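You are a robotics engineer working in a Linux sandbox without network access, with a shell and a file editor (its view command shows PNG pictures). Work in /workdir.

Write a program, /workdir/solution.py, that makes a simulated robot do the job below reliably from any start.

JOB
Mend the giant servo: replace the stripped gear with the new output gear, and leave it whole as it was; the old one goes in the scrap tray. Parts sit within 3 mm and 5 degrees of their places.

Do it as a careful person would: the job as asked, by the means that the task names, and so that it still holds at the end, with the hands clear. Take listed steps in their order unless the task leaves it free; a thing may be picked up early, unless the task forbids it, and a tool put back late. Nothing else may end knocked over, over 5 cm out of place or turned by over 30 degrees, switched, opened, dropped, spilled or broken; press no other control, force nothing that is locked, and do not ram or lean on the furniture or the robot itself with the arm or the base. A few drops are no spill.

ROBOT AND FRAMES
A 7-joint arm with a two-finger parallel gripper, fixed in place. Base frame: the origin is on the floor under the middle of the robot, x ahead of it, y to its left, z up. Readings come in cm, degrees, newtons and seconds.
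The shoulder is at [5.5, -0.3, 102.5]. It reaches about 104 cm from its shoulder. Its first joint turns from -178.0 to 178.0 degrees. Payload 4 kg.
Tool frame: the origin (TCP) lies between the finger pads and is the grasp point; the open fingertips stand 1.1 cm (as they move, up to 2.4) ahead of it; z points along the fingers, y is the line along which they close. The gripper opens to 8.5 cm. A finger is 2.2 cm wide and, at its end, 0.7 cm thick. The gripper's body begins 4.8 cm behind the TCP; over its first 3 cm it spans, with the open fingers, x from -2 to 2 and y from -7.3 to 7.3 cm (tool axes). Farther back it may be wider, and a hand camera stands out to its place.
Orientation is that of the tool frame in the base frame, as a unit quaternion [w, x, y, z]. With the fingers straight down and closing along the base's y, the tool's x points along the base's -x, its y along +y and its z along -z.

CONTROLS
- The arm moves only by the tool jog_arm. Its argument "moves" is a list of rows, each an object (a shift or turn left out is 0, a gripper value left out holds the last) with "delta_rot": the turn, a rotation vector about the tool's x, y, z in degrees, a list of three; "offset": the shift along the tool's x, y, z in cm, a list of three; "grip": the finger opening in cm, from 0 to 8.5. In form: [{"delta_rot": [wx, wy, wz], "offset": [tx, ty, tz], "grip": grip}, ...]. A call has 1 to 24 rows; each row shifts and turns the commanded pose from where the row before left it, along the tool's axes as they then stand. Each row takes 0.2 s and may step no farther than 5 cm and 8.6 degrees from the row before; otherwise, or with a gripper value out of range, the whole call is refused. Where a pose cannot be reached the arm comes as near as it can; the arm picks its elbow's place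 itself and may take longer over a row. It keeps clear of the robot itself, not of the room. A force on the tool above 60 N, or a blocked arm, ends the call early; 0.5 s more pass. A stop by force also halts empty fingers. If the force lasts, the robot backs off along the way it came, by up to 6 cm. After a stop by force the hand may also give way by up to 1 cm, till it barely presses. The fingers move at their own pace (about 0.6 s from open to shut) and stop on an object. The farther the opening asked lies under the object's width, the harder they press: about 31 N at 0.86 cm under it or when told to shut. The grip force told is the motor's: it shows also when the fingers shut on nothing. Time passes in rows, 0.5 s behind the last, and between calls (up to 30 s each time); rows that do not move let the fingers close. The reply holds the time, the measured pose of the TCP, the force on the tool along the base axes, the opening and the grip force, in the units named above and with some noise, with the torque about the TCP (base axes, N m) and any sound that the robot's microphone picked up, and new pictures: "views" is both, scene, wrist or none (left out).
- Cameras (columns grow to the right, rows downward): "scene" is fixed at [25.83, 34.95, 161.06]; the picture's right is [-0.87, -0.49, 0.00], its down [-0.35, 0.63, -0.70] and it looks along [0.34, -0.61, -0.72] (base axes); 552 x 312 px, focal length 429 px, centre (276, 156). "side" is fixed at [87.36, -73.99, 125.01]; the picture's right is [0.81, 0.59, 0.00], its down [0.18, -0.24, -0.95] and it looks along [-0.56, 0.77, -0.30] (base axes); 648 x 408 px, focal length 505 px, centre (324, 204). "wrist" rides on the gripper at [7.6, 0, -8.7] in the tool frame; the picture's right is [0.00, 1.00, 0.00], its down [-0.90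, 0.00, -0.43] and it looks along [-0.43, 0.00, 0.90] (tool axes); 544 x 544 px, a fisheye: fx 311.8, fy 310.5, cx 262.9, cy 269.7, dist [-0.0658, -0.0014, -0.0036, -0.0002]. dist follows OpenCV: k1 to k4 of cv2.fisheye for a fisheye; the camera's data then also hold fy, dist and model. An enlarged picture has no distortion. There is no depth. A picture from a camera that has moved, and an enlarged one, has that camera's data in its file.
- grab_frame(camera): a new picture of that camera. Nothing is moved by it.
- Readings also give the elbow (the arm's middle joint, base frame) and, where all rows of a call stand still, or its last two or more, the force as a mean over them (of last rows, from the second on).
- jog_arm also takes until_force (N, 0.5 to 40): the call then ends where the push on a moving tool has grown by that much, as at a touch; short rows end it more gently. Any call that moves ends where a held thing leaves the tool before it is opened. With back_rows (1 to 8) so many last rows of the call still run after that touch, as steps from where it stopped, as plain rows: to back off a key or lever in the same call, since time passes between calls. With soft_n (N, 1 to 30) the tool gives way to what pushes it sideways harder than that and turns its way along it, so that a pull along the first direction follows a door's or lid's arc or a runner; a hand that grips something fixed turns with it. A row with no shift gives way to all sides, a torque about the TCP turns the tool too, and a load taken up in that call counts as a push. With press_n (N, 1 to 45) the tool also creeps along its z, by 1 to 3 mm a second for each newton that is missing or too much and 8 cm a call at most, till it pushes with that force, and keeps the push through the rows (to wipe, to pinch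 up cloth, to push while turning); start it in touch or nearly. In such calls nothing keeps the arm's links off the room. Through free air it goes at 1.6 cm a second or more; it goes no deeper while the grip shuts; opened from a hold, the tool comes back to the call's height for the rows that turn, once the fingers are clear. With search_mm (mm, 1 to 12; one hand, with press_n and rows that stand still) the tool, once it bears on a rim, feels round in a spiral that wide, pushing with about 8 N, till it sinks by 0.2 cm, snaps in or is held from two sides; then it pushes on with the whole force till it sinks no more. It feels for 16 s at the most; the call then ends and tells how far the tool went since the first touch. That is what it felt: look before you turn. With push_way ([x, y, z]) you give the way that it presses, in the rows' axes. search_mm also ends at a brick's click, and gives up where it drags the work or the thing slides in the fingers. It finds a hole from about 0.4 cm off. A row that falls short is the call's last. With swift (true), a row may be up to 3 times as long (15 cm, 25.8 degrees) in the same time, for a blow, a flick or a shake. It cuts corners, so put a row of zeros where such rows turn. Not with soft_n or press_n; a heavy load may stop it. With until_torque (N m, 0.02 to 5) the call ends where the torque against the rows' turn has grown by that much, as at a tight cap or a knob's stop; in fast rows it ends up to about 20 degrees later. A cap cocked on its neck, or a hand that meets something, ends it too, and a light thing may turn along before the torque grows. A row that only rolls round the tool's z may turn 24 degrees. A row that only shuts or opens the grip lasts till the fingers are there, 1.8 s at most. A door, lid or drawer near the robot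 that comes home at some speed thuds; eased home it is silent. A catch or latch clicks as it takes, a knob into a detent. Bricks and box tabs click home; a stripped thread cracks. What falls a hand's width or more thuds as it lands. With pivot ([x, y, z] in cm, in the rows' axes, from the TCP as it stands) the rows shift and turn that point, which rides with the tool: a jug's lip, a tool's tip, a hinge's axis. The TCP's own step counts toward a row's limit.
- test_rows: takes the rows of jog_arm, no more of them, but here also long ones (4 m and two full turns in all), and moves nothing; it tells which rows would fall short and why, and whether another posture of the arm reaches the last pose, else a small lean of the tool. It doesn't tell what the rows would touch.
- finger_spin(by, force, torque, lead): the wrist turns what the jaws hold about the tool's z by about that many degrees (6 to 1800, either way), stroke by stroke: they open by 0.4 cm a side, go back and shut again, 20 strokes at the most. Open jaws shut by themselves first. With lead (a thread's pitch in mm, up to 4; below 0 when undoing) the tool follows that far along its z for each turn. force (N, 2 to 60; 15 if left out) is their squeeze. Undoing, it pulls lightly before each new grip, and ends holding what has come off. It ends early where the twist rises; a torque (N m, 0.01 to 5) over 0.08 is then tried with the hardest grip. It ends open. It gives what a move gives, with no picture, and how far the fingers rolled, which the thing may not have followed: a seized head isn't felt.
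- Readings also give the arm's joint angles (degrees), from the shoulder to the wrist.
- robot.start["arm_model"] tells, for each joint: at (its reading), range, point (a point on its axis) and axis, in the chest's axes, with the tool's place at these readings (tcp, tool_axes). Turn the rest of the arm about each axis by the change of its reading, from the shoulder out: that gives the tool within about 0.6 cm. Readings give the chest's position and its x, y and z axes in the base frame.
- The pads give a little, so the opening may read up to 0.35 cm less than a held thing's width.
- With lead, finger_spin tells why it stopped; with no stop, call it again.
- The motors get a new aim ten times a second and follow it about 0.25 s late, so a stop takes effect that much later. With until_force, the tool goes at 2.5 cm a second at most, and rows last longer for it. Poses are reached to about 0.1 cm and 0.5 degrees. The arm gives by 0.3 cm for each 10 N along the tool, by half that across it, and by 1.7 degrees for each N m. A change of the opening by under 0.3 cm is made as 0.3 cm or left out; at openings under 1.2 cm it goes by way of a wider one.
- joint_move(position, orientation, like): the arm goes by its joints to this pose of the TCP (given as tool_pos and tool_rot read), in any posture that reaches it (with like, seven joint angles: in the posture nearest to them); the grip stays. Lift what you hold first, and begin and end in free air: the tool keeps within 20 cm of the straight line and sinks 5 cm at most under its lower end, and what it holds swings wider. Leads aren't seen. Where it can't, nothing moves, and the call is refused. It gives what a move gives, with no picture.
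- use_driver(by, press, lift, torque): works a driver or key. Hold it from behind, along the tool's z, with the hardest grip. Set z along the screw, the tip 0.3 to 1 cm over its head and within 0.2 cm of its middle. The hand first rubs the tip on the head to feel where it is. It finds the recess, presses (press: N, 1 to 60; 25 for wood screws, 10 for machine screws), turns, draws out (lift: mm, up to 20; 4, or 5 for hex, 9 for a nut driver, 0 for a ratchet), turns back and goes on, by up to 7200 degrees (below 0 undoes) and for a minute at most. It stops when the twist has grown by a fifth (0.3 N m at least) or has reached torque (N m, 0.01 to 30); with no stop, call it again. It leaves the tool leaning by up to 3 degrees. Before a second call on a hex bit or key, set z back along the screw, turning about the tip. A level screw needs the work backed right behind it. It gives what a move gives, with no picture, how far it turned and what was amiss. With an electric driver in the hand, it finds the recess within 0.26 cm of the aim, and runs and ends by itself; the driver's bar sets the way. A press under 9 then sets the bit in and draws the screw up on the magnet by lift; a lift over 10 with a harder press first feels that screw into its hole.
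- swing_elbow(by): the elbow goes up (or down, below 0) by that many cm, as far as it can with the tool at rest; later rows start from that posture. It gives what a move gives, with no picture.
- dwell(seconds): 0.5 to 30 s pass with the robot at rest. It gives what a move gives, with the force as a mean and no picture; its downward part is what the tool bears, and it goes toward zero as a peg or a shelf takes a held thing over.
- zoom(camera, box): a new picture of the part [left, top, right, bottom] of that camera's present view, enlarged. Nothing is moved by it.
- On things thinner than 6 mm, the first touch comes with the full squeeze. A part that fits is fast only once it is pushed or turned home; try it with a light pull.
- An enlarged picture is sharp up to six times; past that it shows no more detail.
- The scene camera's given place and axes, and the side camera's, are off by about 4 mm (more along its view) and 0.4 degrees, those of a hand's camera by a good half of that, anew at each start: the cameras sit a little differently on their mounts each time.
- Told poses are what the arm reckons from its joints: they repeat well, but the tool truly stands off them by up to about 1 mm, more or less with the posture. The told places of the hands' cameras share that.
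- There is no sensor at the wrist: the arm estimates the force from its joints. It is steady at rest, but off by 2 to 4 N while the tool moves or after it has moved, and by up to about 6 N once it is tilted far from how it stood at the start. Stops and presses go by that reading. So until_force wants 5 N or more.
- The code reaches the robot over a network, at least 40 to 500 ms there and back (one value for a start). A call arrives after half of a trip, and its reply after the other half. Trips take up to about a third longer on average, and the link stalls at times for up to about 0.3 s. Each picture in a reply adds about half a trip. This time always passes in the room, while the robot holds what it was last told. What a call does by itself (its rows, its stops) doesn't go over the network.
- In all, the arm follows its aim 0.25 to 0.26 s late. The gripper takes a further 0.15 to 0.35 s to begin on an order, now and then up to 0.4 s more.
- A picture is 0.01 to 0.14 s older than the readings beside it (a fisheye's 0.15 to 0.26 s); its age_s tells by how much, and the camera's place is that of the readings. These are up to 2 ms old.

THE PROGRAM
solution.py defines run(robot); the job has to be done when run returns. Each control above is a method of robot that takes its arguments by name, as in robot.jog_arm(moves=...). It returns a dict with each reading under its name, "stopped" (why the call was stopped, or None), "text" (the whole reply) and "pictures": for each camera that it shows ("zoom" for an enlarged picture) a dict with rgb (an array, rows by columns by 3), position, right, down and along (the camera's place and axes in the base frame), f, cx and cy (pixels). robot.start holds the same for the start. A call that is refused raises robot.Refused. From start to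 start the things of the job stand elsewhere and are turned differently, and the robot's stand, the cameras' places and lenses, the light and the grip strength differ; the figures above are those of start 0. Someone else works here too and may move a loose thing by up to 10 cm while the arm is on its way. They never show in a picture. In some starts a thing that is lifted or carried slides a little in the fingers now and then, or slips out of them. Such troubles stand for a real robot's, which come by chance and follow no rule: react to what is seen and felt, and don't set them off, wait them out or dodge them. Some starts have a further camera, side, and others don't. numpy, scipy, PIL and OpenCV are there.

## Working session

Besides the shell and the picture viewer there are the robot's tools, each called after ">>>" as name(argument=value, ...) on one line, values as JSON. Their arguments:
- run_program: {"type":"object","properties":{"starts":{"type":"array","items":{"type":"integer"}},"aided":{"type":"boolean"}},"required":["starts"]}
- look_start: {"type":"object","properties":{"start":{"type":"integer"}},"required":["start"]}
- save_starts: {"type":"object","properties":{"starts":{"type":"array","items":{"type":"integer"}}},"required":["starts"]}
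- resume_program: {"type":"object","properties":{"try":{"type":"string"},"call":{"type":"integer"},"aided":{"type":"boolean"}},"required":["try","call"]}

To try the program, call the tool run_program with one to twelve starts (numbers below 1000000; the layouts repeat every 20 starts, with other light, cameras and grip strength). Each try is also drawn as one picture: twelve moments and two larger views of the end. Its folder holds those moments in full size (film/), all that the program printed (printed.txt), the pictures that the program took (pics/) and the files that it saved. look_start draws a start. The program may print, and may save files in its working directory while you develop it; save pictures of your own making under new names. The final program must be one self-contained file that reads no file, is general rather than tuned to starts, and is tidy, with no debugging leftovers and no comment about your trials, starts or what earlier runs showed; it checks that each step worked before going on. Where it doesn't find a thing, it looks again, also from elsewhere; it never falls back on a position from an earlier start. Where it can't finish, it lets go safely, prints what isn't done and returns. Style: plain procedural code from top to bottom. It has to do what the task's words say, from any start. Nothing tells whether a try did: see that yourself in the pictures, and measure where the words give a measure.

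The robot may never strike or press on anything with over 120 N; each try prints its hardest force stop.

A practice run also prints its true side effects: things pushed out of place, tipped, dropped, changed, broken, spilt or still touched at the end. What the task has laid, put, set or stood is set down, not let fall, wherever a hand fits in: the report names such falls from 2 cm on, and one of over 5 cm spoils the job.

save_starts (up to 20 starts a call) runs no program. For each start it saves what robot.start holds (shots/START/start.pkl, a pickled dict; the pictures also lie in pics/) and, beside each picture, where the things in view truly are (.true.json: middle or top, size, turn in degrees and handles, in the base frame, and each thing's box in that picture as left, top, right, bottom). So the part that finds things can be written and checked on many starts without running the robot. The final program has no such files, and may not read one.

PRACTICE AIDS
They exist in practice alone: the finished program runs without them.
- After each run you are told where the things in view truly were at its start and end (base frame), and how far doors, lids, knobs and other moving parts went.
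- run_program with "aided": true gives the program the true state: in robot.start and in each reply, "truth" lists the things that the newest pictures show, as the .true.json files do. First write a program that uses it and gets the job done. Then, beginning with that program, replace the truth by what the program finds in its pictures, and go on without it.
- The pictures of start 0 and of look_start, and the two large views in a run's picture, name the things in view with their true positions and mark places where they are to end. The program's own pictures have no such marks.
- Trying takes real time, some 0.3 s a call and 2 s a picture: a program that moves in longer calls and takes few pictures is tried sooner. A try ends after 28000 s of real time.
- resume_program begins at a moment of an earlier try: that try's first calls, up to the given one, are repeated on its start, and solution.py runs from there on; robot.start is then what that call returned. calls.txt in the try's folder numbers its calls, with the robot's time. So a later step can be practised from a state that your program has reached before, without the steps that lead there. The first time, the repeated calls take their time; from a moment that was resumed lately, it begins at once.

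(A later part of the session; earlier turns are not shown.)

```bash
cd /workdir && cat src/70_planning.py src/80_handling.py
```

```text
# ---------------------------------------------------------------- planning grips, places and ways

MAP_STEP = 0.25
LOW_THINGS, SMALL_THINGS, BULKY_THINGS = 3.5, 5.0, 13.0


def loose_things(job, omit):
    return sorted(set(job["at"]) - job["mounted"] - job["lost"] - {omit, job["held"]})


def surroundings(job, omit):
    """All that is known to stand on the bench, but for one thing."""
    return joined([(servo_shape(job, omit), job["servo"])]
                  + [(THINGS[name]["shape"], job["at"][name]) for name in loose_things(job, omit)])


def footprint(job, solids):
    return shadow(solids, job["servo"][:3, 3] + 1e4 * UP, job["grid"])


def bulky(clutter):
    return cv2.morphologyEx(clutter, cv2.MORPH_OPEN, np.ones((int(7 / MAP_STEP),) * 2))


def obstacles(job, omit):
    """The surroundings, with a map of how high the other, unknown things on the bench are taken to be."""
    known = cv2.dilate(footprint(job, surroundings(job, None)["solids"]), np.ones((9, 9)))
    unknown = cv2.medianBlur((job["clutter"] & (known == 0)).astype(np.uint8), 3)
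    scene = surroundings(job, omit)
    scene["marks"] = np.vstack([scene["edges"][:, :3], corners_of(scene["solids"])])
    scene["skyline"] = np.maximum(SMALL_THINGS * unknown, BULKY_THINGS * bulky(unknown)).astype(np.float32)
    return scene


def room_for(solids, T, scene):
    """How far solids that ride on the tool stay from the known things."""
    return min(clearance(apply(T, corners_of(solids)), scene["solids"]), clearance(apply(inv(T), scene["marks"]), solids))


def heights(job, solids, T, scene):
    """How high the corners of solids on the tool are over the bench, and how high the unknown things under them."""
    points = apply(T, corners_of(solids)) - job["grid"][0, 0]
    return points[:, 2], sample(scene["skyline"], points[None, :, :2] / MAP_STEP)[0]


def carrying_levels(job, way):
    """Heights of the tool along a way that keep the held thing low but clear of everything."""
    scene, levels = obstacles(job, job["held"]), []
    solids = hand_solids(job["width"]) + CAMERA_AND_WRIST + solids_of(job["held"], job["in_hand"])
    for X in way:
        own, others = heights(job, solids, X, scene)
        X = raised(X, max((np.maximum(others, LOW_THINGS) - own).max(), min(way[0][2, 3], way[-1][2, 3]) - X[2, 3]))
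        while room_for(solids, X, scene) < 1.2:
            X = raised(X, 0.5)
        levels.append(X[2, 3])
    levels[0], levels[-1] = max(levels[0], way[0][2, 3]), max(levels[-1], way[-1][2, 3])
    spacing = np.arange(len(way))
    levels = (levels - 2.0 * np.maximum(abs(spacing - spacing[:, None]) - 1, 0)).max(1)
    return np.minimum(np.maximum.accumulate(levels), np.maximum.accumulate(levels[::-1])[::-1])


def cheapest(options, cost):
    """Of (price, option) pairs, the least sum of price and further cost, and its option (None if all cost infinity)."""
    least, choice = np.inf, None
    for price, option in sorted(options, key=lambda pair: pair[0]):
        if price >= least:
            break
        total = price + cost(option)
        if total < least:
            least, choice = total, option
    return least, choice


def hand_cost(job, T, opening, scene):
    """How awkward it is to bring the hand to a pose along its fingers; infinite where it cannot be done."""
    wrist = abs(posture(job, T)[3])
    if wrist > 160 or not all(within_reach(job, X) for X in (T, backed(T, HOVER), raised(T, 3))):
        return np.inf
    hand = hand_solids(opening) + CAMERA_AND_WRIST
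    own, others = heights(job, hand, T, scene)
    if own.min() < 0.1 or heights(job, CAMERA_AND_WRIST, T, scene)[0].min() < 2.5:
        return np.inf
    room = min(room_for(hand, X, scene) for X in (T, backed(T, 2)))
    if room < 0.1:
        return np.inf
    overlap = 0.15 * np.maximum(np.minimum(others, SMALL_THINGS) - own, 0) + 0.02 * np.maximum(others - own, 0)
    return 3 * ramp(-room, -1, -0.1) + (wrist / 120) ** 2 + overlap.sum()


def upright_grips(name):
    """Priced ways to take a thing that stands about upright: the tool's pose in its frame, and its width there."""
    thing, is_round = THINGS[name], "gear" in name
    x, z = thing["tips"]
    stances = [(0, 0)] + [(lean, -0.5 * np.sign(lean) * is_round) for lean in (-22, -11, 11, 22)]
    stances += [(0, -0.45), (0, 0.45)] * is_round
    options = []
    for spin, (lean, shift) in product(range(0, 360, 15 if is_round else 180), stances):
        tips = pose([x + shift, 0, z + 1.1 * np.sin(np.radians(abs(lean)))], turn("y", lean) @ DOWN)
        G = pose(R=turn("z", spin)) @ backed(tips, fingertips(thing["width"]))
        options.append((abs(lean) / 5 + 2 * abs(shift), (G, thing["width"])))
    return options


def side_grips(name, X):
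    """Priced ways to take a thing that lies any way up, the hand leaning toward its top as far as may be."""
    options, own = [], THINGS[name]["shape"]["edges"][:, :3]
    for z, spin, width in THINGS[name]["sides"]:
        across = X[:3, :3] @ turn("z", spin)[:, 1]
        if abs(across[2]) > (0.05 if "gear" in name else 0.5):
            continue
        fingers = hand_solids(width + 0.3)
        for lean, depth, shift in product(range(-60, 61, 6), (0.9, 0.6, 0.35, 0.1), (0, -0.35, 0.35, -0.7, 0.7)):
            along = turn(across, lean) @ unit(across * across[2] - UP)
            tips = pose(apply(X, z * UP), np.c_[np.cross(across, along), across, along]) @ pose([shift, 0, depth])
            G = inv(X) @ backed(tips, fingertips(width))
            corners = apply(tips, [[1.12, 0, 0], [-1.12, 0, 0]])
            if corners[:, 2].min() > underside(name, X) + 0.12 and clearance(apply(inv(G), own), fingers) > 0.05:
                options.append((between(-along, X[:3, 2]) / 8 + abs(shift) + 4 * (0.9 - depth) ** 2, (G, width)))
    return options


def plan_seat(job, name, H, opening, scene):
    """The seat on the servo of a part held as H, spun as suits the hand if it is a gear; or None."""
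    seats = around(job["seats"][name], rz=range(0, 360, 10) if "gear" in name else [0])
    return cheapest([(0, seat) for seat in seats], lambda seat: hand_cost(job, job["servo"] @ seat @ inv(H), opening, scene))[1]


def plan_grip(job, name):
    """The best grip on a thing as it lies, unlike those that failed: the tool's pose in its frame, width and opening."""
    X, scene, tool = job["at"][name], obstacles(job, name), tool_pose(job)
    marks = corners_of(solids_of(name, raised(X, 0.1)))

    def cost(grip):
        G, width, opening = grip
        T = X @ G
        awkward = hand_cost(job, T, opening, scene)
        if awkward == np.inf:
            return awkward
        awkward += 4 * sum(shift < 1.5 and angle < 25 for shift, angle in (apart(T, bad) for bad in job["failed"]))
        awkward += 4 * np.mean(~in_sight(marks, camera_at(job, backed(T, HOVER))[:3, 3], scene["solids"]))
        if "gear" not in name and tilt_of(X) < 45 and plan_seat(job, name, inv(G), width + 1.2, scene) is None:
            awkward += 5
        return awkward + apart(T, tool)[1] / 200 + between(-T[:3, 2], UP) / 60

    def best(options):
        return cheapest([(price + extra, (G, width, min(width + play, 8.5))) for price, (G, width) in options
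                         for play, extra in ((2.0, 0), (0.9, 3))], cost)[1]

    return (best(upright_grips(name)) if tilt_of(X) < 45 else None) or best(side_grips(name, X))


def plan_release(job, spots):
    """The tool's pose that stands the held thing on one of the priced spots as near to upright as may be, and the spot."""
    name, H, tool = job["held"], job["in_hand"], tool_pose(job)
    scene, fingers = obstacles(job, name), corners_of(hand_solids(job["width"]))
    options = []
    for tilt, yaw in product(range(-180, 180, 5), range(0, 360, 15)):
        T = pose(R=turn("z", heading(job["servo"][:3, 0]) + yaw) @ H[:3, :3].T @ turn("y", tilt))
        if T[2, 2] < -0.48:
            low = underside(name, T @ H)
            fall = max(0.0, low - apply(T, fingers)[:, 2].min() + 0.15)
            T[:3, 3] = -np.r_[centre_of(name, T @ H)[:2], low - fall]
            price = abs(tilt) / 4 + 2 * fall + apart(T, tool)[1] / 90
            options += [(price + extra, (pose(spot) @ T, spot)) for extra, spot in spots]
    return cheapest(options, lambda option: hand_cost(job, option[0], job["width"] + 1.2, scene))[1]


def room_in(clutter):
    """How far each cell of the map is from the nearest clutter."""
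    return cv2.distanceTransform(np.pad(1 - clutter, 1), cv2.DIST_L2, 5)[1:-1, 1:-1] * MAP_STEP


def free_spots(job):
    """Priced bare spots for the held thing: best are roomy ones near the servo, in easy reach, far from bulky things."""
    name, grid = job["held"], job["grid"]
    clutter = cv2.medianBlur(job["clutter"].astype(np.uint8), 3)
    room = room_in(clutter)
    for other in loose_things(job, name):
        distance = norm((grid - centre_of(other, job["at"][other]))[..., :2], axis=2)
        room = np.minimum(room, distance - max(THINGS[other]["radius"], 3.5))
    reach = norm((grid - job["shoulder"])[..., :2], axis=2)
    price = (norm((grid - job["servo"][:3, 3])[..., :2], axis=2) / 6 + 2 * np.maximum(5.5 - room, 0)
             + np.maximum(11 - room_in(bulky(clutter)), 0) + np.maximum(abs(reach - 52) - 10, 0))
    price[room < max(THINGS[name]["radius"] + 0.3, 3)] = np.inf
    spots = []
    while len(spots) < 8 and np.isfinite(price.min()):
        spots.append((price.min(), grid.reshape(-1, 3)[price.argmin()]))
        price[norm(grid - spots[-1][1], axis=2) < 4] = np.inf
    return spots
# ---------------------------------------------------------------- taking and putting

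def open_and_withdraw(job, opening):
    """Let go, and draw the hand back along its fingers."""
    if job["held"]:
        job["at"][job["held"]] = tool_pose(job) @ job["in_hand"]
    job["held"] = None
    set_fingers(job, opening)
    move(job, backed(tool_pose(job), HOVER), 1.5)


def approach(job, name):
    """Bring the open hand over a thing and see it again from there. Returns the grip for it, or None."""
    for _ in range(4):
        if name in job["lost"]:
            find(job, name)
        X, grip = job["at"][name], plan_grip(job, name)
        if grip is None:
            job["lost"].add(name)
            return None
        G, _, opening = grip
        Y = examine(job, name, X) if travel(job, backed(X @ G, HOVER), opening) else None
        if Y is None:
            job["failed"].append(X @ G)
        elif np.all(apart(X, Y) < np.array([0.8, 10])):
            return grip
    return None


def pick_up(job, name):
    """One attempt to take a thing up, off the shaft or the bench; tells whether it is in the hand."""
    grip = approach(job, name)
    if grip is None:
        return False
    X, (G, width, opening) = job["at"][name], grip
    if move(job, backed(X @ G, 3), 2.0) and move(job, X @ G, 0.5, until_force=8):
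        set_fingers(job, 0)
    if abs(job["reading"]["finger_gap"] - width) < 0.3:
        tool = tool_pose(job)
        job.update(held=name, width=width, in_hand=inv(tool) @ X)
        job["mounted"].discard(name)
        on_servo = underside(name, X) > job["bench"] + 4
        free = raised(tool, max(job["bench"] + SHAFT_TOP + 0.8 - underside(name, X), 1.5)) if on_servo else backed(tool, 2.5)
        if move(job, free, 0.5, until_force=30):
            return True
        job["lost"].add(name)
    if job["held"] or name not in job["lost"]:
        job["failed"].append(X @ G)
    open_and_withdraw(job, opening)
    return False


def put_down(job, spots):
    """Stand the held thing on one of the priced spots by feel, and tell whether it stands there."""
    for height in (3.0, 1.2):
        plan = plan_release(job, spots)
        if plan is None:
            return False
        T, spot = plan
        spots = [(0, spot)]
        if not travel(job, raised(T, height)):
            break
        if height > 2:
            check_grip(job)
    else:
        touch(job, raised(T, -1))
        if job["held"] and tool_pose(job)[2, 3] < T[2, 3] + 0.6:
            open_and_withdraw(job, job["width"] + 1.2)
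            return True
    if job["held"]:
        job["clutter"] |= norm((job["grid"] - spot)[..., :2], axis=2) < 2
        move(job, raised(tool_pose(job), 3), 1.5)
    return False


def set_aside(job):
    """Stand the held thing on a free spot of the bench, and tell whether it got there."""
    for _ in range(5):
        if put_down(job, free_spots(job)):
            return True
        if not (job["held"] and travel(job, overview(job, job["servo"][:3, 3], 0, 20))) and not job["held"]:
            return False
        survey(job)
    raise RuntimeError(f"there is no room for the {job['held']}")


def line_up(job, seat, rise):
    """Bring the held part right over its seat by sight. Returns the tool's pose for the seat, or None."""
    for _ in range(2):
        if not check_grip(job):
            return None
        T = check_servo(job) @ seat @ inv(job["in_hand"])
        off = apart(tool_pose(job), raised(T, rise))
        for _ in range(3):
            if not move(job, raised(T, rise), 1.0):
                return None
            if norm((T - tool_pose(job))[:2, 3]) < 0.04:
                break
        if off[0] < 0.15 and off[1] < 1.5:
            break
    return T


def put_on(job):
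    """Lower the held part over the shaft and let go of it there; tells whether it went on."""
    name, opening = job["held"], job["width"] + 1.2
    seat = plan_seat(job, name, job["in_hand"], opening, obstacles(job, name))
    if seat is None:
        return False
    clear = SHAFT_TOP + 0.5 - seat[2, 3]
    if not travel(job, raised(job["servo"] @ seat @ inv(job["in_hand"]), clear + 1.2)):
        return False
    for nudge in ((0, 0), (0, 0), (0.09, 0), (-0.09, 0), (0, 0.09), (0, -0.09)):
        T = line_up(job, pose([*nudge, 0]) @ seat, clear - THINGS[name]["mouth"])
        if T is None:
            break
        touch(job, raised(T, -0.4))
        if not job["held"]:
            break
        if tool_pose(job)[2, 3] - T[2, 3] < 0.55:
            open_and_withdraw(job, opening)
            job["mounted"].add(name)
            return True
        if not move(job, raised(T, clear - THINGS[name]["mouth"]), 0.5):
            break
    if job["held"]:
        move(job, raised(tool_pose(job), clear), 1.0)
    return False


def misfit_of(job, name):
    """How far a part stands beside and above its seat, and how far it is turned; None if it is not seen there."""
    seat = check_servo(job) @ job["seats"][name]
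    X = examine(job, name, job["at"][name], 1.0)
    if X is None:
        return None
    top = [0, 0, 2 * middle_of(THINGS[name]["shape"])[2]]
    shift = apply(X, top) - apply(seat, top)
    period = THINGS[name]["period"]
    yaw = 0.0 if "gear" in name else (heading(X[:3, 0]) - heading(seat[:3, 0]) + period / 2) % period - period / 2
    return np.array([norm(shift[:2]), shift[2], abs(yaw), tilt_of(X)])


def press_home(job, name):
    """Press a part that rests on its seat with the fingertips, harder and harder, and tell whether it clicked."""
    gap = 1.3 if name == "cover" else 0.0
    top = job["servo"] @ job["seats"][name] @ pose([0, 0, 2 * middle_of(THINGS[name]["shape"])[2] + fingertips(gap)])
    T = min((top @ pose(R=turn("z", spin) @ DOWN) for spin in (0, 180)), key=lambda T: apart(T, tool_pose(job))[1])
    job["clicked"] = False
    if travel(job, raised(T, 1.5), gap) and touch(job, raised(T, -0.6)) and tool_pose(job)[2, 3] < T[2, 3] + 0.5:
        for force in range(14, 40, 4):
            if not job["clicked"]:
                jog(job, [STILL] * 6, press_n=force)
    move(job, raised(tool_pose(job), 3), 1.0)
    set_fingers(job, THINGS[name]["width"] + 2)
    return job["clicked"]
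```

```bash
cd /workdir && cat src/90_job.py dev/wrap.py dev/drop.py dev/build.sh dev/sum.py dev/lg.py dev/ed.py
```

```text
# ---------------------------------------------------------------- the job

ATTEMPTS = 14


def take_stock(job):
    """Find and measure the servo, note how its arm stands, and find the new gear and the tray."""
    locate_servo(job)
    calibrate(job)
    for name in job["mounted"]:
        job["at"][name] = job["servo"] @ job["seats"][name]
    set_fingers(job, 8.5)
    arm = examine(job, "arm", job["at"]["arm"], 1.0)
    if arm is not None:
        job["seats"]["arm"][:3, :3] = levelled(inv(job["servo"]) @ arm)[:3, :3]
    find(job, "tray")
    find(job, "new gear")


def take_off(job, name):
    for _ in range(ATTEMPTS):
        if pick_up(job, name) and set_aside(job):
            return
        if name in job["lost"]:
            find(job, name)
            if underside(name, job["at"][name]) < job["bench"] + 0.3:
                return
    raise RuntimeError(f"the {name} did not come off")


def check_tray(job):
    """See where the tray stands, and tell whether that is where it was."""
    before = job["at"]["tray"]
    if examine(job, "tray", before) is None:
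        find(job, "tray")
    return apart(before, job["at"]["tray"])[0] < 1


def scrap(job, name):
    """Stand a thing in the tray, and see that it is there."""
    for _ in range(ATTEMPTS):
        if job["held"] or pick_up(job, name):
            above = aimed(job, apply(job["at"]["tray"], [0, 0, 8]), levelled(tool_pose(job))[:3, :3] @ DOWN)
            if travel(job, above) and check_tray(job) and put_down(job, [(0, apply(job["at"]["tray"], TRAY_FLOOR * UP))]):
                examine(job, name, job["at"][name])
        if not job["held"]:
            check_tray(job)
            if name in job["lost"]:
                find(job, name)
            if in_tray(job, centre_of(name, job["at"][name])):
                return
    raise RuntimeError(f"the {name} did not get into the tray")


def fit(job, name):
    """Put a part on the servo, see that it sits right, and press it home if it is of the kind that clicks."""
    for _ in range(ATTEMPTS):
        if not pick_up(job, name):
            continue
        if not (check_grip(job) and put_on(job)):
            if job["held"] and set_aside(job) and tilt_of(job["at"][name]) > 10:
                job["lost"].add(name)
            continue
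        misfit = misfit_of(job, name)
        if misfit is None or np.any(misfit > [0.25, 0.5, 3, 7]):
            continue
        if "gear" not in name:
            if not press_home(job, name):
                continue
            misfit = misfit_of(job, name)
        if misfit is not None and np.all(misfit < [0.2, 0.25, 3.5, 7]):
            return
    raise RuntimeError(f"the {name} did not go home")


def clear_away(job):
    """Put down what the hand still holds and lift the hand clear."""
    if job["held"]:
        try:
            set_aside(job)
        except RuntimeError:
            touch(job, pose([*tool_pose(job)[:2, 3], job["bench"]], tool_pose(job)[:3, :3]))
            open_and_withdraw(job, job["width"] + 1.2)
    tool = tool_pose(job)
    move(job, aimed(job, np.r_[tool[:2, 3], max(tool[2, 3], job["bench"] + 22)], tool[:3, :3]))


def new_job(robot):
    """All that the program knows, as it stands at the start."""
    start, arm = robot.start, robot.start["arm_model"]
    joints = np.array([arm["point"][1], arm["point"][3], arm["point"][5], arm["tcp"]])
    gear_seat = pose([SHAFT, 0, 6.3])
    job = dict(
        robot=robot, reading=start, lens=start["pictures"]["wrist"], camera_fix=pose(), wood=None,
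        shoulder=np.array(start["chest position"]) + [*arm["point"][0][:2], joints[0, 2]],
        links=norm(np.diff(joints, axis=0), axis=1), bench=86.0,
        seats={"old gear": gear_seat, "new gear": gear_seat, "cover": pose([0, 0, 5]), "arm": pose([SHAFT, 0, 8.1], turn("z", 90))},
        mounted={"old gear", "cover", "arm"}, at={}, lost=set(), glimpses=[], failed=[], held=None, clicked=False)
    job["mount"] = inv(tool_pose(job)) @ told_camera(job["lens"])
    return job


def run(robot):
    job = new_job(robot)
    steps = [("find the parts", take_stock),
             ("take the arm off", take_off, "arm"),
             ("take the cover off", take_off, "cover"),
             ("put the stripped gear in the scrap tray", scrap, "old gear"),
             ("fit the new gear", fit, "new gear"),
             ("put the cover back", fit, "cover"),
             ("put the arm back", fit, "arm")]
    for done, (_, step, *part) in enumerate(steps):
        try:
            job["failed"] = []
            step(job, *part)
        except (RuntimeError, robot.Refused) as trouble:
            print(f"Stopped, because {trouble}. Not done: {', '.join(step[0] for step in steps[done:])}.")
            break
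    else:
        print("The servo is mended and closed, and the stripped gear is in the scrap tray.")
    clear_away(job)


# ======== development wrapper (never part of the final file)
import pickle as _pk, time as _tm, traceback as _tb
_N, _P, _S = [], [], dict(depth=0, truth={}, last=None)
_NAMES = {"new gear": "output gear", "old gear": "stripped gear", "arm": "output arm", "cover": "gear cover", "tray": "scrap tray"}
def _say(*a): _N.append("  " * _S["depth"] + " ".join(str(x) for x in a))
def _r(v, n=2): return np.round(np.asarray(v, float), n).tolist()
def _px(X): return f"{_r(X[:3, 3])} h{heading(X[:3, 0]):.1f} t{tilt_of(X):.1f}"
def _tr(name, X):
    a = _S["truth"].get(_NAMES[name])
    if not a: return ""
    return f" TRUE d{_r(centre_of(name, X) - a['centre'])} dyaw{wrap(heading(X[:3, 0]) - a['yaw'] - (90 if name == 'arm' else 0)):.0f} tilt{a['tilt']}"
class _Robot:
    def __init__(s, r): s.r, s.start, s.Refused, s.n = r, r.start, r.Refused, 0
    def __getattr__(s, k):
        def call(**kw):
            r = getattr(s.r, k)(**kw); s.n += 1
            if "pictures" in r and r["pictures"] and "truth" in r:
                _S["truth"] = {a["name"]: a for a in r["truth"] if "centre" in a}
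            if k == "jog_arm":
                ex = [l[:150] for l in r["text"].split("\n") if not l.startswith(("t:", "tool_", "ft_force", "wrist_t", "finger_gap", "grip_force", "joint", "elbow", "chest", "mean", "stopped in", "truth"))]
                if ex or r["stopped"] or "press_n" in kw:
                    st = r["stopped"] or ""
                    _say(f"#{s.n} t{r['t']}", r["tool_pos"], "F", r["ft_force"], "gap", r["finger_gap"], kw.get("press_n", ""), "TOUCH" if "as much as was asked" in st else st[:200], ex or "")
            return r
        return call
def _hook(name, after=None, before=None):
    f = globals()[name]
    def g(*a, **k):
        if before:
            _say(before(*a, **k)); _S["depth"] += 1
        try: out = f(*a, **k)
        finally:
            if before: _S["depth"] -= 1
        if after:
            m = after(out, *a, **k)
            if m: _say(m)
        return out
    globals()[name] = g
def _keep(pic, job, point=None, half=0, at=None):
    _P.append(dict({k: v for k, v in pic.items() if k != "rgb"}, jpg=cv2.imencode(".jpg", pic["rgb"][:, :, ::-1], [1, 96])[1], at=at, tool=tool_pose(job), truth=_S["truth"], fits=[], call=job["robot"].n,
                   gap=job["reading"]["finger_gap"]))
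def _fit(out, pic, shape, *a):
    if _P: _P[-1]["fits"].append((out[0][0], out[0][1]))
    _S["last"] = out[0][1]
def _best(): return f"p{len(_P) - 1} share " + (f"{_P[-1]['fits'][0][1]:.2f}/{_P[-1]['fits'][-1][1]:.2f}" if _P[-1]["fits"] else "-")
def _filled(out, *a): _S["filled"] = out
def _rec(out, pic, name, *a): _S["rec"] = out; _P[-1]["fits"].append(out); _P[-1]["guess"] = a; _S["filled"] = _f0(pic, name, out[0])
_f0 = filled
_hook("recognise", _rec); _hook("in_fingers", lambda out, *a: _P[-1].update(guess=a[2:]) or _P[-1]["fits"].append(out))
_hook("look", _keep); _hook("settle", _fit)
_hook("examine", lambda Y, job, name, X, *a: f"examine {name} {_best()} fill {_S.pop('filled', -1):.2f} " + (f"NONE {_px(_S['rec'][0])}" + _tr(name, _S['rec'][0]) if Y is None else _px(Y) + _tr(name, Y)))
_hook("check_grip", lambda ok, job: f"grip {ok} {_best()} H {_r(job['in_hand'][:3, 3])} z{_r(job['in_hand'][:3, 2])}" + _tr(job["held"], tool_pose(job) @ job["in_hand"]))
_hook("check_servo", lambda X, job: f"servo {_best()} shaft {_r(apply(X, [SHAFT, 0, 9]) - apply(job['servo'], [SHAFT, 0, 9]))}")
_hook("fit_servo", lambda o, job, X: f"fit_servo {_best()} {_px(o[1])}")
_hook("calibrate", lambda o, job: f"calibrated {_px(job['servo'])} fix {_r(job['camera_fix'][:3, 3])} {_r(rotvec(job['camera_fix'][:3, :3]))}")
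_hook("misfit_of", lambda o, job, name: f"misfit {name} {None if o is None else _r(o)}")
_hook("plan_grip", lambda o, job, name, *a: "plan_grip None" if o is None else f"plan_grip {name} w{o[1]} o{o[2]:.1f} tilt {tilt_of(job['at'][name]):.0f} lean {tilt_of(job['at'][name] @ o[0] @ pose(R=DOWN)):.0f} post {_r(posture(job, job['at'][name] @ o[0]), 0)}")
_hook("plan_release", lambda o, job, spots: "plan_release None" if o is None else f"plan_release S{_r(apply(inv(job['servo']), o[1]), 1)} z {o[0][2, 3]:.2f} tilt {tilt_of(o[0] @ job['in_hand']):.0f} lean {tilt_of(o[0] @ pose(R=DOWN)):.0f}")
_hook("line_up", lambda T, job, *a: "line_up " + ("None" if T is None else f"T {_r(T[:3, 3])} off {_r((tool_pose(job) - T)[:2, 3])}"))
_hook("lose", lambda o, job: f"LOST {job['lost']} at S{_r(apply(inv(job['servo']), job['reading']['tool_pos']), 1)} t{job['reading']['t']}")
_hook("travel", lambda ok, job, T, *a: None if ok or job["lost"] & {_S.get("was")} else f"TRAVEL FAILED {_r(apart(tool_pose(job), T))} joints {job['reading']['joint angles']} post {_r(posture(job, T), 0)}")
for _n in ("find", "pick_up", "set_aside", "put_on", "press_home", "take_off", "scrap", "fit"):
    _hook(_n, (lambda n: lambda out, *a: None if out in (None, True) else f"-> {n} {out}")(_n), (lambda n: lambda job, *a: f"{n} {' '.join(a)} #{job['robot'].n} t{job['reading']['t']}")(_n))
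_new_job = new_job
def new_job(robot):
    _S["job"] = _new_job(robot); return _S["job"]
_run = run
def run(robot):
    t0 = _tm.process_time()
    try: _run(_Robot(robot))
    except Exception: _say(_tb.format_exc()); print(_tb.format_exc()[-600:])
    finally:
        job = _S["job"]
        _say("cpu", round(_tm.process_time() - t0), "t", job["reading"]["t"], "pics", len(_P), "calls", job["robot"].n)
        open("notes.txt", "w").write("\n".join(_N) + "\n")
        _pk.dump(dict(pics=_P, job={k: v for k, v in job.items() if k not in ("robot", "reading", "lens")}), open("log.pkl", "wb"))


# ======== development only: let go of held things at random moments, to exercise the recovery
import random as _rnd
_R = _rnd.Random(_tm.time()); _D = dict(n={})
_follow0 = follow
def follow(job, poses, **options):
    name = job["held"]
    if name and len(poses) > 6 and not options and _D["n"].get(name, 0) < DROPS.get(name, 0) and _R.random() < 0.6 and apart(poses[0], poses[-1])[0] > 6:
        _D["n"][name] = _D["n"].get(name, 0) + 1
        ks = [k for k in range(2, len(poses)) if poses[k][2, 3] > max(P[2, 3] for P in poses) - 2.5] or [len(poses) - 1]
        k = _R.choice(ks)
        extra = poses[k] @ pose(R=turn("y", _R.uniform(-15, 15)) @ turn("x", _R.uniform(-15, 15)))
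        if _follow0(job, poses[:k + 1] + [raised(extra, 1.0)]):
            _say("INJECTED DROP")
            job["robot"].jog_arm(moves=[{"grip": job["width"] + 1.0}]); jog(job, [{"grip": 0.0}, STILL])
            if job["held"]: _say("still held")
        return False
    return _follow0(job, poses, **options)
DROPS = {"arm": 2, "cover": 2, "old gear": 1, "new gear": 1}
#!/bin/bash
cd /workdir
python3 - "$@" <<'P'
import glob,sys
s="\n\n".join(open(f).read() for f in sorted(glob.glob('src/*.py')))
for extra in sys.argv[1:]: s+=open(f'dev/{extra}.py').read()
open('solution.py','w').write(s); compile(s,'solution.py','exec'); print(len(s.splitlines()),'lines')
P
import sys,re,glob,json
for d in sorted(sum([glob.glob('/workdir/runs/'+a+'*') for a in sys.argv[1:]],[])):
    try: L=open(d+'/notes.txt').read().splitlines()
    except: print(d,'no notes'); continue
    heads=[l.split()[0] for l in L if l.strip()]
    print('==',d.split('/')[-1],L[-1],{k:heads.count(k) for k in ('pick_up','find','put_on','line_up','set_aside','press_home')})
    for l in L:
        flag=any(k in l for k in ('NONE','LOST','FAILED','->','None','False','out of reach','Traceback','Error','thud','stopped in'))
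        m=re.search(r'share ([\d.]+)/([\d.]+)',l)
        if m and max(float(m[1]),float(m[2]))<(0.58 if 'old gear' in l or 'grip' in l else 0.65): flag=True
        m=re.search(r'TRUE d(\[.*?\])',l)
        if m and max(map(abs,json.loads(m[1])))>(0.7 if 'tray' in l else 0.25): flag=True
        m=re.search(r'misfit .* (\[.*\])',l)
        if m and any(a>b for a,b in zip(json.loads(m[1]),(0.1,0.25,1.5,3))): flag=True
        m=re.search(r'plan_grip.* lean (\d+)',l)
        if m and int(m[1])>4: flag=True
        if flag: print('  ',l.strip()[:230])
import sys; sys.path.insert(0,'/workdir/dev')
from core import *
def loadrun(d):
    L=pickle.load(open(d+'/log.pkl','rb'))
    for p in L['pics']: p['rgb']=np.ascontiguousarray(cv2.imdecode(p['jpg'],1)[:,:,::-1])
    return L['pics'],L['job']
def shape_for(p,job):
    if p['at'] in THINGS: return THINGS[p['at']]['detail']
    return BASE
if __name__=='__main__':
    d=sys.argv[1]; P,job=loadrun(d); items=[]
    for k in sys.argv[4:]:
        if k=='map':
            items.append(('map',np.dstack([job['clutter'][::-1]*255]*3).astype(np.uint8))); continue
        raw=k.endswith('r'); p=P[int(k.rstrip('r'))]; im=p['rgb']
        if p['fits'] and not raw: im=overlay(p,shape_for(p,job),inv(p['camera'])@p['fits'][-1][0])
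        items.append((f"{k} {p['at']} "+(f"{p['fits'][-1][1]:.2f}" if p['fits'] else ''),im))
    sheet(items,'/workdir/dev/s.png',int(sys.argv[2]),int(sys.argv[3]))
def hitmap(p,shape,X,scale=2,crop=None):
    seen,pts,normal,off,st,sc=match_edges(p,shape,inv(p['camera'])@X,0.03)
    uv=pts-off[:,None]*normal
    hits=ramp(st,0.05,0.35)*(np.abs(off)<max(1.0,0.015*sc))
    im=cv2.resize((255*(p['rgb']/255.)**0.6).astype(np.uint8),None,fx=scale,fy=scale,interpolation=cv2.INTER_CUBIC)
    for q,h in zip(uv,hits): cv2.circle(im,(int((q[0]+.5)*scale),int((q[1]+.5)*scale)),2,(int(255*(1-h)),int(255*h),0),-1)
    c=uv.mean(0)*scale; r=int(np.abs(uv*scale-c).max()+25); x0,y0=max(0,int(c[0]-r)),max(0,int(c[1]-r))
    return im[y0:y0+2*r,x0:x0+2*r]
def sub(f,a,b):
    f='/workdir/src/'+f; s=open(f).read(); assert s.count(a)==1,(f,a,s.count(a)); open(f,'w').write(s.replace(a,b))
def func(f,name,new):
    import re
    f='/workdir/src/'+f; s=open(f).read()
    m=re.search(r'^def '+name+r'\(.*?(?=^\S|\Z)',s[s.index('def '+name+'('):].replace('\ndef ','\n\x00def '),re.S|re.M)
    i=s.index('def '+name+'('); rest=s[i:]
    m=re.search(r'\n\n\n(?=\S)',rest); j=i+(m.start()+1 if m else len(rest))
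    open(f,'w').write(s[:i]+new.strip('\n')+'\n'+s[j:] if new.strip() else s[:i]+s[j+2:])
```

```bash
cd /workdir && dev/build.sh wrap
```

```text
1445 lines
```

>>> run_program(starts=[0,14,7], aided=true)

```text
start 0: the program ran to its end; ended at 261 s after 161 calls; force stops 0; side effects: none; picture: runs/011_start0/film.png
truly, at the start (base frame, cm): output gear middle [55.1, -5.6, 86.7], turned 136.0 degrees; gear cover middle [64.0, -2.5, 92.5], turned -90.0 degrees; output arm middle [64.0, -4.1, 94.7], turned -90.0 degrees; scrap tray top [66.5, -16.0, 86.4], turned -90.0 degrees; vice screw bar middle [42.5, -33.0, 90.6], turned to 0.0 degrees (shut 0.0, open -200.0); vice jaw middle [50.0, -33.0, 93.0], slid to 0.0 (shut 0.0, open 8.0)
truly, at the end (base frame, cm): output gear middle [64.0, -4.1, 93.0], turned 47.0 degrees; gear cover middle [64.0, -2.5, 92.5], turned -90.0 degrees; output arm middle [64.0, -4.1, 94.7], turned -90.0 degrees; stripped gear middle [66.5, -15.9, 87.1], turned -64.0 degrees; scrap tray top [66.5, -16.0, 86.4], turned -90.0 degrees; scrap tray middle [66.5, -16.0, 87.0], turned -90.0 degrees; bench scale tare button middle [78.9, -7.0, 87.9], slid to -0.0 (shut 0.0, open 0.2); spare part peg middle [66.5, 10.0, 87.2], turned -90.0 degrees; flux brush middle [78.8, -16.5, 86.4], turned 90.0 degrees; bench scale middle [87.5, -1.5, 86.9], turned -90.0 degrees; test servo lead middle [81.4, 11.8, 86.1]; green splitter board middle [85.0, -16.0, 86.7], turned -90.0 degrees; servo horn middle [81.9, 18.8, 90.1], turned to 20.0 degrees (shut -62.0, open 62.0); soldering iron middle [87.7, -26.0, 90.3], turned -90.0 degrees; vice jaw middle [50.0, -33.0, 93.0], slid to 0.0 (shut 0.0, open 8.0); black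 test servo middle [81.5, 20.0, 87.9], turned -90.0 degrees
truly, parts that move: vice screw bar turns from 0 (shut) to -200 (open) degrees: 0 at the start, 0 to 0 on the way, 0 at the end; vice jaw slides from 0 (shut) to 80 (open) mm: 0 at the start, 0 to 0 on the way, 0 at the end; bench scale tare button slides from 0 (shut) to 2 (open) mm: -0 at the start, -0 to -0 on the way, -0 at the end; servo horn turns from -62 (shut) to 62 (open) degrees: 20 at the start, 20 to 20 on the way, 20 at the end; aileron trim knob turns from -90 (shut) to 90 (open) degrees: -0 at the start, -0 to -0 on the way, -0 at the end; tester knob turns from -120 (shut) to 120 (open) degrees: -0 at the start, -0 to -0 on the way, -0 at the end; tester switch turns from -12 (shut) to 12 (open) degrees: -12 at the start, -12 to -12 on the way, -12 at the end; aileron stick turns from 0 (shut) to 25 (open) degrees: 0 at the start, 0 to 0 on the way, 0 at the end
The servo is mended and closed, and the stripped gear is in the scrap tray.

start 14: the program ran to its end; ended at 264 s after 162 calls; force stops 0; side effects: none; picture: runs/011_start14/film.png
truly, at the start (base frame, cm): output gear middle [67.9, -3.4, 87.3], turned 67.0 degrees; gear cover middle [64.0, -2.5, 92.5], turned -90.0 degrees; output arm middle [64.0, -4.1, 94.7], turned -90.0 degrees; scrap tray top [66.5, -16.0, 86.4], turned -90.0 degrees; spare part peg middle [66.5, 10.0, 87.2], turned -90.0 degrees
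truly, at the end (base frame, cm): output gear middle [64.0, -4.1, 93.0], turned -24.0 degrees; gear cover middle [64.0, -2.5, 92.5], turned -90.0 degrees; output arm middle [64.0, -4.1, 94.7], turned -90.0 degrees; stripped gear middle [66.3, -16.0, 87.1], turned -73.0 degrees; scrap tray top [66.5, -16.0, 86.4], turned -90.0 degrees; scrap tray middle [66.5, -16.0, 87.0], turned -90.0 degrees; bench scale tare button middle [78.9, -7.0, 87.9], slid to -0.0 (shut 0.0, open 0.2); spare part peg middle [66.5, 10.0, 87.2], turned -90.0 degrees; flux brush middle [78.8, -16.5, 86.4], turned 90.0 degrees; bench scale middle [87.5, -1.5, 86.9], turned -90.0 degrees; test servo lead middle [81.4, 11.8, 86.1]; green splitter board middle [85.0, -16.0, 86.7], turned -90.0 degrees; servo horn middle [81.9, 18.8, 90.1], turned to 20.0 degrees (shut -62.0, open 62.0); soldering iron middle [87.7, -26.0, 90.3], turned -90.0 degrees; vice jaw middle [50.0, -33.0, 93.0], slid to 0.0 (shut 0.0, open 8.0); black test servo middle [81.5, 20.0, 87.9], turned -90.0 degrees
truly, parts that move: bench scale tare button slides from 0 (shut) to 2 (open) mm: -0 at the start, -0 to -0 on the way, -0 at the end; servo horn turns from -62 (shut) to 62 (open) degrees: 20 at the start, 20 to 20 on the way, 20 at the end; vice jaw slides from 0 (shut) to 80 (open) mm: 0 at the start, 0 to 0 on the way, 0 at the end; vice screw bar turns from 0 (shut) to -200 (open) degrees: 0 at the start, 0 to 0 on the way, 0 at the end; aileron trim knob turns from -90 (shut) to 90 (open) degrees: -0 at the start, -0 to -0 on the way, -0 at the end; tester knob turns from -120 (shut) to 120 (open) degrees: -0 at the start, -0 to -0 on the way, -0 at the end; tester switch turns from -12 (shut) to 12 (open) degrees: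 -12 at the start, -12 to -12 on the way, -12 at the end; aileron stick turns from 0 (shut) to 25 (open) degrees: 0 at the start, 0 to 0 on the way, 0 at the end
The servo is mended and closed, and the stripped gear is in the scrap tray.

start 7: the program ran to its end; ended at 359 s after 188 calls; force stops 0; side effects: none; picture: runs/011_start7/film.png
truly, at the start (base frame, cm): output gear middle [47.9, -48.4, 86.9], turned 147.0 degrees; gear cover middle [52.0, -43.5, 92.5], turned 135.0 degrees; output arm middle [50.8, -42.4, 94.7], turned 135.0 degrees; scrap tray top [40.7, -35.7, 86.4], turned 135.0 degrees; soldering iron middle [18.6, -43.6, 90.3], turned 135.0 degrees; solder reel middle [14.6, -35.1, 87.2], turned 155.0 degrees; fume fan switch middle [0.2, -55.3, 99.9], turned to -12.0 degrees (shut -12.0, open 12.0); brass wool middle [8.7, -41.9, 87.8], slid to -0.0 (shut 0.0, open 1.2); soldering iron cord middle [8.5, -38.5, 86.7]; iron stand middle [18.7, -43.5, 88.6], turned 135.0 degrees; brass wool tin middle [8.7, -41.9, 87.2], turned 135.0 degrees; green splitter board middle [27.6, -48.8, 86.7], turned 135.0 degrees; fan rotor middle [3.1, -58.0, 93.4], turned to 0.0 degrees (shut 0.0, open 360.0); flux brush middle [31.6, -44.1, 86.4], turned -45.0 degrees; flux jar lid middle [21.4, -56.1, 88.4], turned 135.0 degrees; fume fan middle [3.0, -58.1, 92.8], turned 135.0 degrees
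truly, at the end (base frame, cm): output gear middle [50.8, -42.4, 93.0], turned 153.0 degrees; gear cover middle [52.0, -43.5, 92.5], turned 135.0 degrees; output arm middle [50.8, -42.4, 94.7], turned 135.0 degrees; stripped gear middle [40.4, -35.6, 87.1], turned 122.0 degrees; scrap tray top [40.7, -35.7, 86.4], turned 135.0 degrees; scrap tray middle [40.7, -35.7, 87.0], turned 135.0 degrees; bench scale tare button middle [38.3, -50.8, 87.9], slid to -0.0 (shut 0.0, open 0.2); spare part peg middle [59.0, -54.1, 87.2], turned 135.0 degrees; flux brush middle [31.6, -44.1, 86.4], turned -45.0 degrees; bench scale middle [36.1, -60.8, 86.9], turned 135.0 degrees; test servo lead middle [49.8, -65.9, 86.1]; green splitter board middle [27.6, -48.8, 86.7], turned 135.0 degrees; servo horn middle [54.4, -71.2, 90.1], turned to 20.0 degrees (shut -62.0, open 62.0); soldering iron middle [18.6, -43.6, 90.3], turned 135.0 degrees; vice jaw middle [40.3, -12.0, 93.0], slid to 0.0 (shut 0.0, open 8.0); black test servo middle [55.5, -71.8, 87.9], turned 135.0 degrees
truly, parts that move: fume fan switch turns from -12 (shut) to 12 (open) degrees: -12 at the start, -12 to -12 on the way, -12 at the end; brass wool slides from 0 (shut) to 12 (open) mm: -0 at the start, -0 to -0 on the way, -0 at the end; fan rotor turns from 0 (shut) to 360 (open) degrees: 0 at the start, 0 to 0 on the way, 0 at the end; bench scale tare button slides from 0 (shut) to 2 (open) mm: -0 at the start, -0 to -0 on the way, -0 at the end; vice jaw slides from 0 (shut) to 80 (open) mm: 0 at the start, 0 to 0 on the way, 0 at the end; servo horn turns from -62 (shut) to 62 (open) degrees: 20 at the start, 20 to 20 on the way, 20 at the end; vice screw bar turns from 0 (shut) to -200 (open) degrees: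 0 at the start, 0 to 0 on the way, 0 at the end
The servo is mended and closed, and the stripped gear is in the scrap tray.
```

```bash
cd /workdir && python3 dev/sum.py 011; cat runs/011_start14/notes.txt | cut -c1-200
```

```text
== 011_start0 cpu 32 t 261.3 pics 47 calls 161 {'pick_up': 6, 'find': 2, 'put_on': 3, 'line_up': 3, 'set_aside': 2, 'press_home': 2}
== 011_start14 cpu 29 t 264.2 pics 47 calls 162 {'pick_up': 6, 'find': 2, 'put_on': 3, 'line_up': 3, 'set_aside': 2, 'press_home': 2}
   #124 t213.6 [63.92, -2.63, 96.77] F [-0.4, 1.4, 1.6] gap 1.36  stopped in row 3: the held thing left the tool; the commanded pose is now the measured one
== 011_start7 cpu 61 t 358.5 pics 57 calls 188 {'pick_up': 7, 'find': 3, 'put_on': 4, 'line_up': 3, 'set_aside': 3, 'press_home': 2}
   examine new gear p9 share 0.11/0.65 fill 0.96 NONE [48.27, -48.01, 87.19] h43.0 t121.3 TRUE d[-0.05, -0.03, -0.08] dyaw-104 tilt122
   examine new gear p10 share 0.09/0.40 fill 1.00 NONE [42.64, -38.66, 87.25] h134.0 t69.1 TRUE d[-5.72, 10.2, 0.6] dyaw-13 tilt122
   examine new gear p11 share 0.09/0.46 fill 1.00 NONE [42.36, -39.49, 87.73] h147.2 t69.4 TRUE d[-6.01, 9.37, 1.07] dyaw0 tilt122
   examine new gear p12 share 0.19/0.43 fill 0.99 NONE [49.24, -80.1, 86.13] h-139.1 t126.6 TRUE d[1.74, -31.31, -1.19] dyaw74 tilt122
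   examine old gear p19 share 0.57/0.57 fill 0.90 [50.8, -42.4, 92.31] h138.4 t0.8 TRUE d[0.01, 0.0, 0.01] dyaw3 tilt0
   plan_grip new gear w2.55 o4.5 tilt 121 lean 48 post [70.0, 44.0, 95.0, 118.0]
   -> put_on False
fit_servo p1 share 0.87/0.87 [64.23, -2.78, 86.06] h-90.1 t0.2
fit_servo p2 share 0.88/0.88 [64.21, -2.41, 86.0] h-90.2 t0.2
fit_servo p3 share 0.86/0.86 [63.9, -2.8, 85.96] h-90.1 t0.2
fit_servo p4 share 0.84/0.84 [64.18, -2.73, 86.01] h-90.1 t0.2
#14 t42.0 [63.98, -0.75, 96.43] F [0.3, 1.4, 3.3] gap 0.0  TOUCH 
calibrated [63.98, -2.55, 85.98] h-90.1 t0.0 fix [-0.15, 0.12, 0.09] [-0.13, -0.02, 0.0]
examine arm p5 share 0.88/0.88 fill 0.85 [63.9, -4.13, 94.01] h-0.1 t1.6 TRUE d[-0.1, -0.05, -0.04] dyaw-0 tilt0
find tray #17 t45.0
  examine tray p7 share 0.84/0.84 fill 0.92 [66.57, -16.28, 85.98] h0.0 t0.0 TRUE d[0.07, -0.28, -0.05] dyaw90 tilt0
find new gear #20 t47.3
  examine new gear p9 share 0.87/0.87 fill 0.89 [67.92, -3.46, 86.42] h0.3 t0.3 TRUE d[0.02, -0.06, -0.18] dyaw-67 tilt0
take_off arm #22 t47.3
  pick_up arm #22 t47.3
    plan_grip arm w1.4 o3.4 tilt 2 lean 2 post [62.0, 2.0, 77.0, 5.0]
    examine arm p10 share 0.80/0.80 fill 0.88 [63.97, -4.14, 94.12] h-0.2 t0.7 TRUE d[-0.04, -0.05, 0.07] dyaw-0 tilt0
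    #29 t62.4 [62.31, -4.19, 98.54] F [-0.1, 3.9, 0.9] gap 1.4   ['heard: pop']
  set_aside  #29 t62.4
    plan_release S[-18.8, -3.8, 0.0] z 88.79 tilt 0 lean 0
    grip True p11 share 0.73/0.73 H [1.47, 0.02, 3.09] z[0.07, 0.0, -1.0] TRUE d[-0.13, -0.05, -0.17] dyaw-1 tilt4
    plan_release S[-18.8, -3.8, 0.0] z 88.95 tilt 0 lean 4
    #34 t71.8 [58.52, 16.29, 88.8] F [-0.2, -0.1, 2.6] gap 1.4  TOUCH 
take_off cover #36 t74.8
  pick_up cover #36 t74.8
    plan_grip cover w3.4 o5.4 tilt 0 lean 0 post [62.0, 0.0, 74.0, -88.0]
    examine cover p12 share 0.94/0.94 fill 0.84 [63.97, -2.54, 91.01] h-90.1 t0.3 TRUE d[-0.04, -0.03, 0.03] dyaw-0 tilt0
    #44 t91.6 [63.97, -2.5, 99.04] F [-0.6, 1.8, 0.5] gap 3.41   ['heard: pop']
  set_aside  #44 t91.6
    plan_release S[12.2, -8.2, 0.0] z 89.29 tilt 0 lean 0
    grip True p13 share 0.88/0.88 H [-0.06, 0.05, 3.36] z[0.0, 0.0, -1.0] TRUE d[-0.01, -0.01, -0.01] dyaw0 tilt0
    plan_release S[12.2, -8.2, 0.0] z 89.34 tilt 0 lean 0
    #49 t101.0 [55.76, -14.81, 89.37] F [-0.4, 1.0, 3.1] gap 3.41  TOUCH 
scrap old gear #51 t104.0
  pick_up old gear #51 t104.0
    plan_grip old gear w1.35 o3.4 tilt 0 lean 0 post [63.0, 0.0, 76.0, -71.0]
    examine old gear p14 share 0.62/0.62 fill 0.88 [63.98, -4.13, 92.28] h-86.7 t0.2 TRUE d[-0.01, -0.03, -0.02] dyaw3 tilt0
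  examine tray p15 share 0.86/0.86 fill 0.93 [66.23, -15.93, 85.98] h0.0 t0.0 TRUE d[-0.27, 0.07, -0.05] dyaw90 tilt0
  plan_release S[13.4, 2.3, 0.4] z 89.57 tilt 0 lean 0
  grip True p16 share 0.82/0.82 H [-0.1, 0.04, 3.13] z[0.02, -0.01, -1.0] TRUE d[-0.07, -0.04, 0.08] dyaw13 tilt1
  plan_release S[13.4, 2.3, 0.4] z 89.51 tilt 0 lean 1
  #65 t129.2 [66.33, -16.02, 89.58] F [-0.5, 0.9, 1.4] gap 1.27  TOUCH 
  examine old gear p17 share 0.72/0.72 fill 0.76 [66.26, -16.02, 86.37] h-60.0 t0.1 TRUE d[-0.04, -0.02, -0.03] dyaw13 tilt0
  examine tray p18 share 0.80/0.80 fill 0.89 [66.23, -15.93, 85.98] h0.0 t0.0 TRUE d[-0.27, 0.07, -0.05] dyaw90 tilt0
fit new gear #69 t132.2
  pick_up new gear #69 t132.2
    plan_grip new gear w1.35 o3.4 tilt 0 lean 0 post [65.0, 0.0, 74.0, 3.0]
    examine new gear p19 share 0.85/0.85 fill 0.95 [67.89, -3.42, 86.53] h0.3 t0.1 TRUE d[-0.01, -0.02, -0.07] dyaw-67 tilt0
  grip True p20 share 0.92/0.92 H [-0.51, 0.02, 3.12] z[0.01, 0.0, -1.0] TRUE d[-0.05, -0.06, -0.03] dyaw-57 tilt0
  put_on  #78 t148.7
    grip True p21 share 0.91/0.91 H [-0.45, 0.07, 3.08] z[0.01, -0.01, -1.0] TRUE d[-0.04, -0.04, -0.04] dyaw-56 tilt0
    servo p22 share 0.91/0.91 shaft [0.0, 0.02, 0.02]
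    grip True p23 share 0.94/0.94 H [-0.42, 0.03, 3.09] z[0.0, -0.01, -1.0] TRUE d[-0.04, 0.03, -0.02] dyaw-57 tilt1
    servo p24 share 0.92/0.92 shaft [0.01, 0.05, 0.01]
    line_up T [63.99, -4.52, 95.38] off [0.02, 0.01]
    #88 t163.8 [64.02, -4.58, 95.4] F [-0.7, 1.6, 2.3] gap 1.27  TOUCH 
  servo p25 share 0.73/0.73 shaft [0.01, 0.01, -0.02]
  examine new gear p26 share 0.86/0.86 fill 0.94 [64.0, -4.17, 92.28] h-80.6 t0.1 TRUE d[0.0, -0.07, -0.02] dyaw-57 tilt0
  misfit new gear [0.03, 0.02, 0.0, 0.11]
fit cover #92 t166.8
  pick_up cover #92 t166.8
    plan_grip cover w3.4 o5.4 tilt 0 lean 0 post [55.0, 0.0, 59.0, -44.0]
    examine cover p27 share 0.92/0.92 fill 0.90 [55.71, -14.81, 85.97] h-60.4 t0.3 TRUE d[-0.09, -0.01, -0.0] dyaw-0 tilt0
  grip True p28 share 0.85/0.85 H [0.07, 0.03, 3.26] z[0.0, -0.0, -1.0] TRUE d[-0.06, -0.01, -0.07] dyaw-0 tilt0
  put_on  #101 t182.3
    grip True p29 share 0.87/0.87 H [0.07, 0.05, 3.26] z[0.0, 0.0, -1.0] TRUE d[-0.03, -0.03, 0.02] dyaw-0 tilt0
    servo p30 share 0.83/0.83 shaft [0.01, 0.02, 0.02]
    grip True p31 share 0.83/0.83 H [0.1, 0.08, 3.28] z[0.0, 0.0, -1.0] TRUE d[-0.12, 0.0, -0.04] dyaw0 tilt0
    servo p32 share 0.97/0.97 shaft [-0.03, -0.0, -0.01]
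    line_up T [64.03, -2.44, 94.24] off [-0.0, 0.02]
    #112 t195.9 [64.02, -2.48, 94.46] F [-1.4, 1.7, 1.9] gap 3.41  TOUCH 
  servo p33 share 0.84/0.84 shaft [-0.02, 0.02, 0.02]
  examine cover p34 share 0.90/0.90 fill 0.87 [63.97, -2.59, 91.11] h-90.7 t0.5 TRUE d[-0.03, -0.08, -0.07] dyaw0 tilt0
  misfit cover [0.03, 0.11, 0.54, 0.47]
  press_home cover #116 t198.9
    #119 t204.8 [63.93, -2.61, 96.61] F [0.3, 1.1, 2.6] gap 1.33  TOUCH 
    #120 t206.6 [63.95, -2.61, 96.57] F [-2.6, 0.3, 14.4] gap 1.33 14  
    #121 t208.4 [63.95, -2.62, 96.56] F [-3.9, 1.5, 17.4] gap 1.36 18  
    #122 t210.2 [63.96, -2.62, 96.55] F [-4.4, 0.5, 21.4] gap 1.36 22  
    #123 t212.5 [63.92, -2.61, 96.46] F [-7.0, 1.9, 25.9] gap 1.0 26  ['heard: snap']
    #124 t213.6 [63.92, -2.63, 96.77] F [-0.4, 1.4, 1.6] gap 1.36  stopped in row 3: the held thing left the tool; the commanded pose is now the measured one 
  servo p35 share 0.91/0.91 shaft [-0.04, 0.01, -0.01]
  examine cover p36 share 0.89/0.89 fill 0.84 [63.95, -2.54, 90.99] h-90.5 t0.3 TRUE d[-0.05, -0.04, 0.02] dyaw-0 tilt0
  misfit cover [0.01, 0.02, 0.26, 0.26]
fit arm #127 t215.1
  pick_up arm #127 t215.1
    plan_grip arm w1.4 o3.4 tilt 0 lean 0 post [58.0, 0.0, 62.0, -17.0]
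    examine arm p37 share 0.81/0.81 fill 0.83 [60.25, 16.26, 85.89] h-0.2 t0.4 TRUE d[-0.05, -0.04, -0.06] dyaw-0 tilt0
  grip True p38 share 0.76/0.76 H [1.59, 0.01, 2.79] z[0.01, 0.0, -1.0] TRUE d[-0.11, -0.0, -0.07] dyaw0 tilt0
  put_on  #136 t231.9
    grip True p39 share 0.89/0.89 H [1.64, 0.03, 2.69] z[0.01, 0.0, -1.0] TRUE d[-0.04, -0.05, -0.05] dyaw-0 tilt0
    servo p40 share 0.89/0.89 shaft [0.0, -0.02, -0.01]
    grip True p41 share 0.86/0.86 H [1.65, 0.04, 2.64] z[-0.0, 0.0, -1.0] TRUE d[-0.0, -0.07, -0.02] dyaw-0 tilt0
    servo p42 share 0.88/0.88 shaft [-0.02, -0.01, -0.01]
    line_up T [62.31, -4.12, 96.71] off [0.06, 0.01]
    #146 t243.3 [62.26, -4.12, 96.89] F [-0.4, 0.2, 1.0] gap 1.4  TOUCH 
  servo p43 share 0.67/0.67 shaft [-0.01, -0.0, 0.01]
  examine arm p44 share 0.82/0.82 fill 0.87 [63.93, -4.17, 94.22] h-0.4 t0.7 TRUE d[-0.08, -0.06, -0.03] dyaw-0 tilt0
  misfit arm [0.05, 0.13, 0.25, 0.68]
  press_home arm #150 t246.3
    #154 t253.7 [64.02, -4.12, 97.91] F [-1.3, 1.5, 3.2] gap 0.0  TOUCH 
    #155 t255.5 [64.06, -4.14, 97.89] F [-1.5, 1.8, 13.8] gap 0.0 14  
    #156 t257.3 [64.05, -4.14, 97.87] F [-2.7, 1.9, 17.9] gap 0.0 18  
    #157 t259.1 [64.05, -4.13, 97.78] F [-4.1, 2.1, 22.5] gap 0.0 22  ['heard: snap']
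  servo p45 share 0.85/0.85 shaft [-0.03, -0.01, -0.0]
  examine arm p46 share 0.86/0.86 fill 0.91 [63.93, -4.17, 94.05] h-0.4 t0.5 TRUE d[-0.07, -0.07, 0.0] dyaw-0 tilt0
  misfit arm [0.02, -0.02, 0.12, 0.55]
cpu 29 t 264.2 pics 47 calls 162
```

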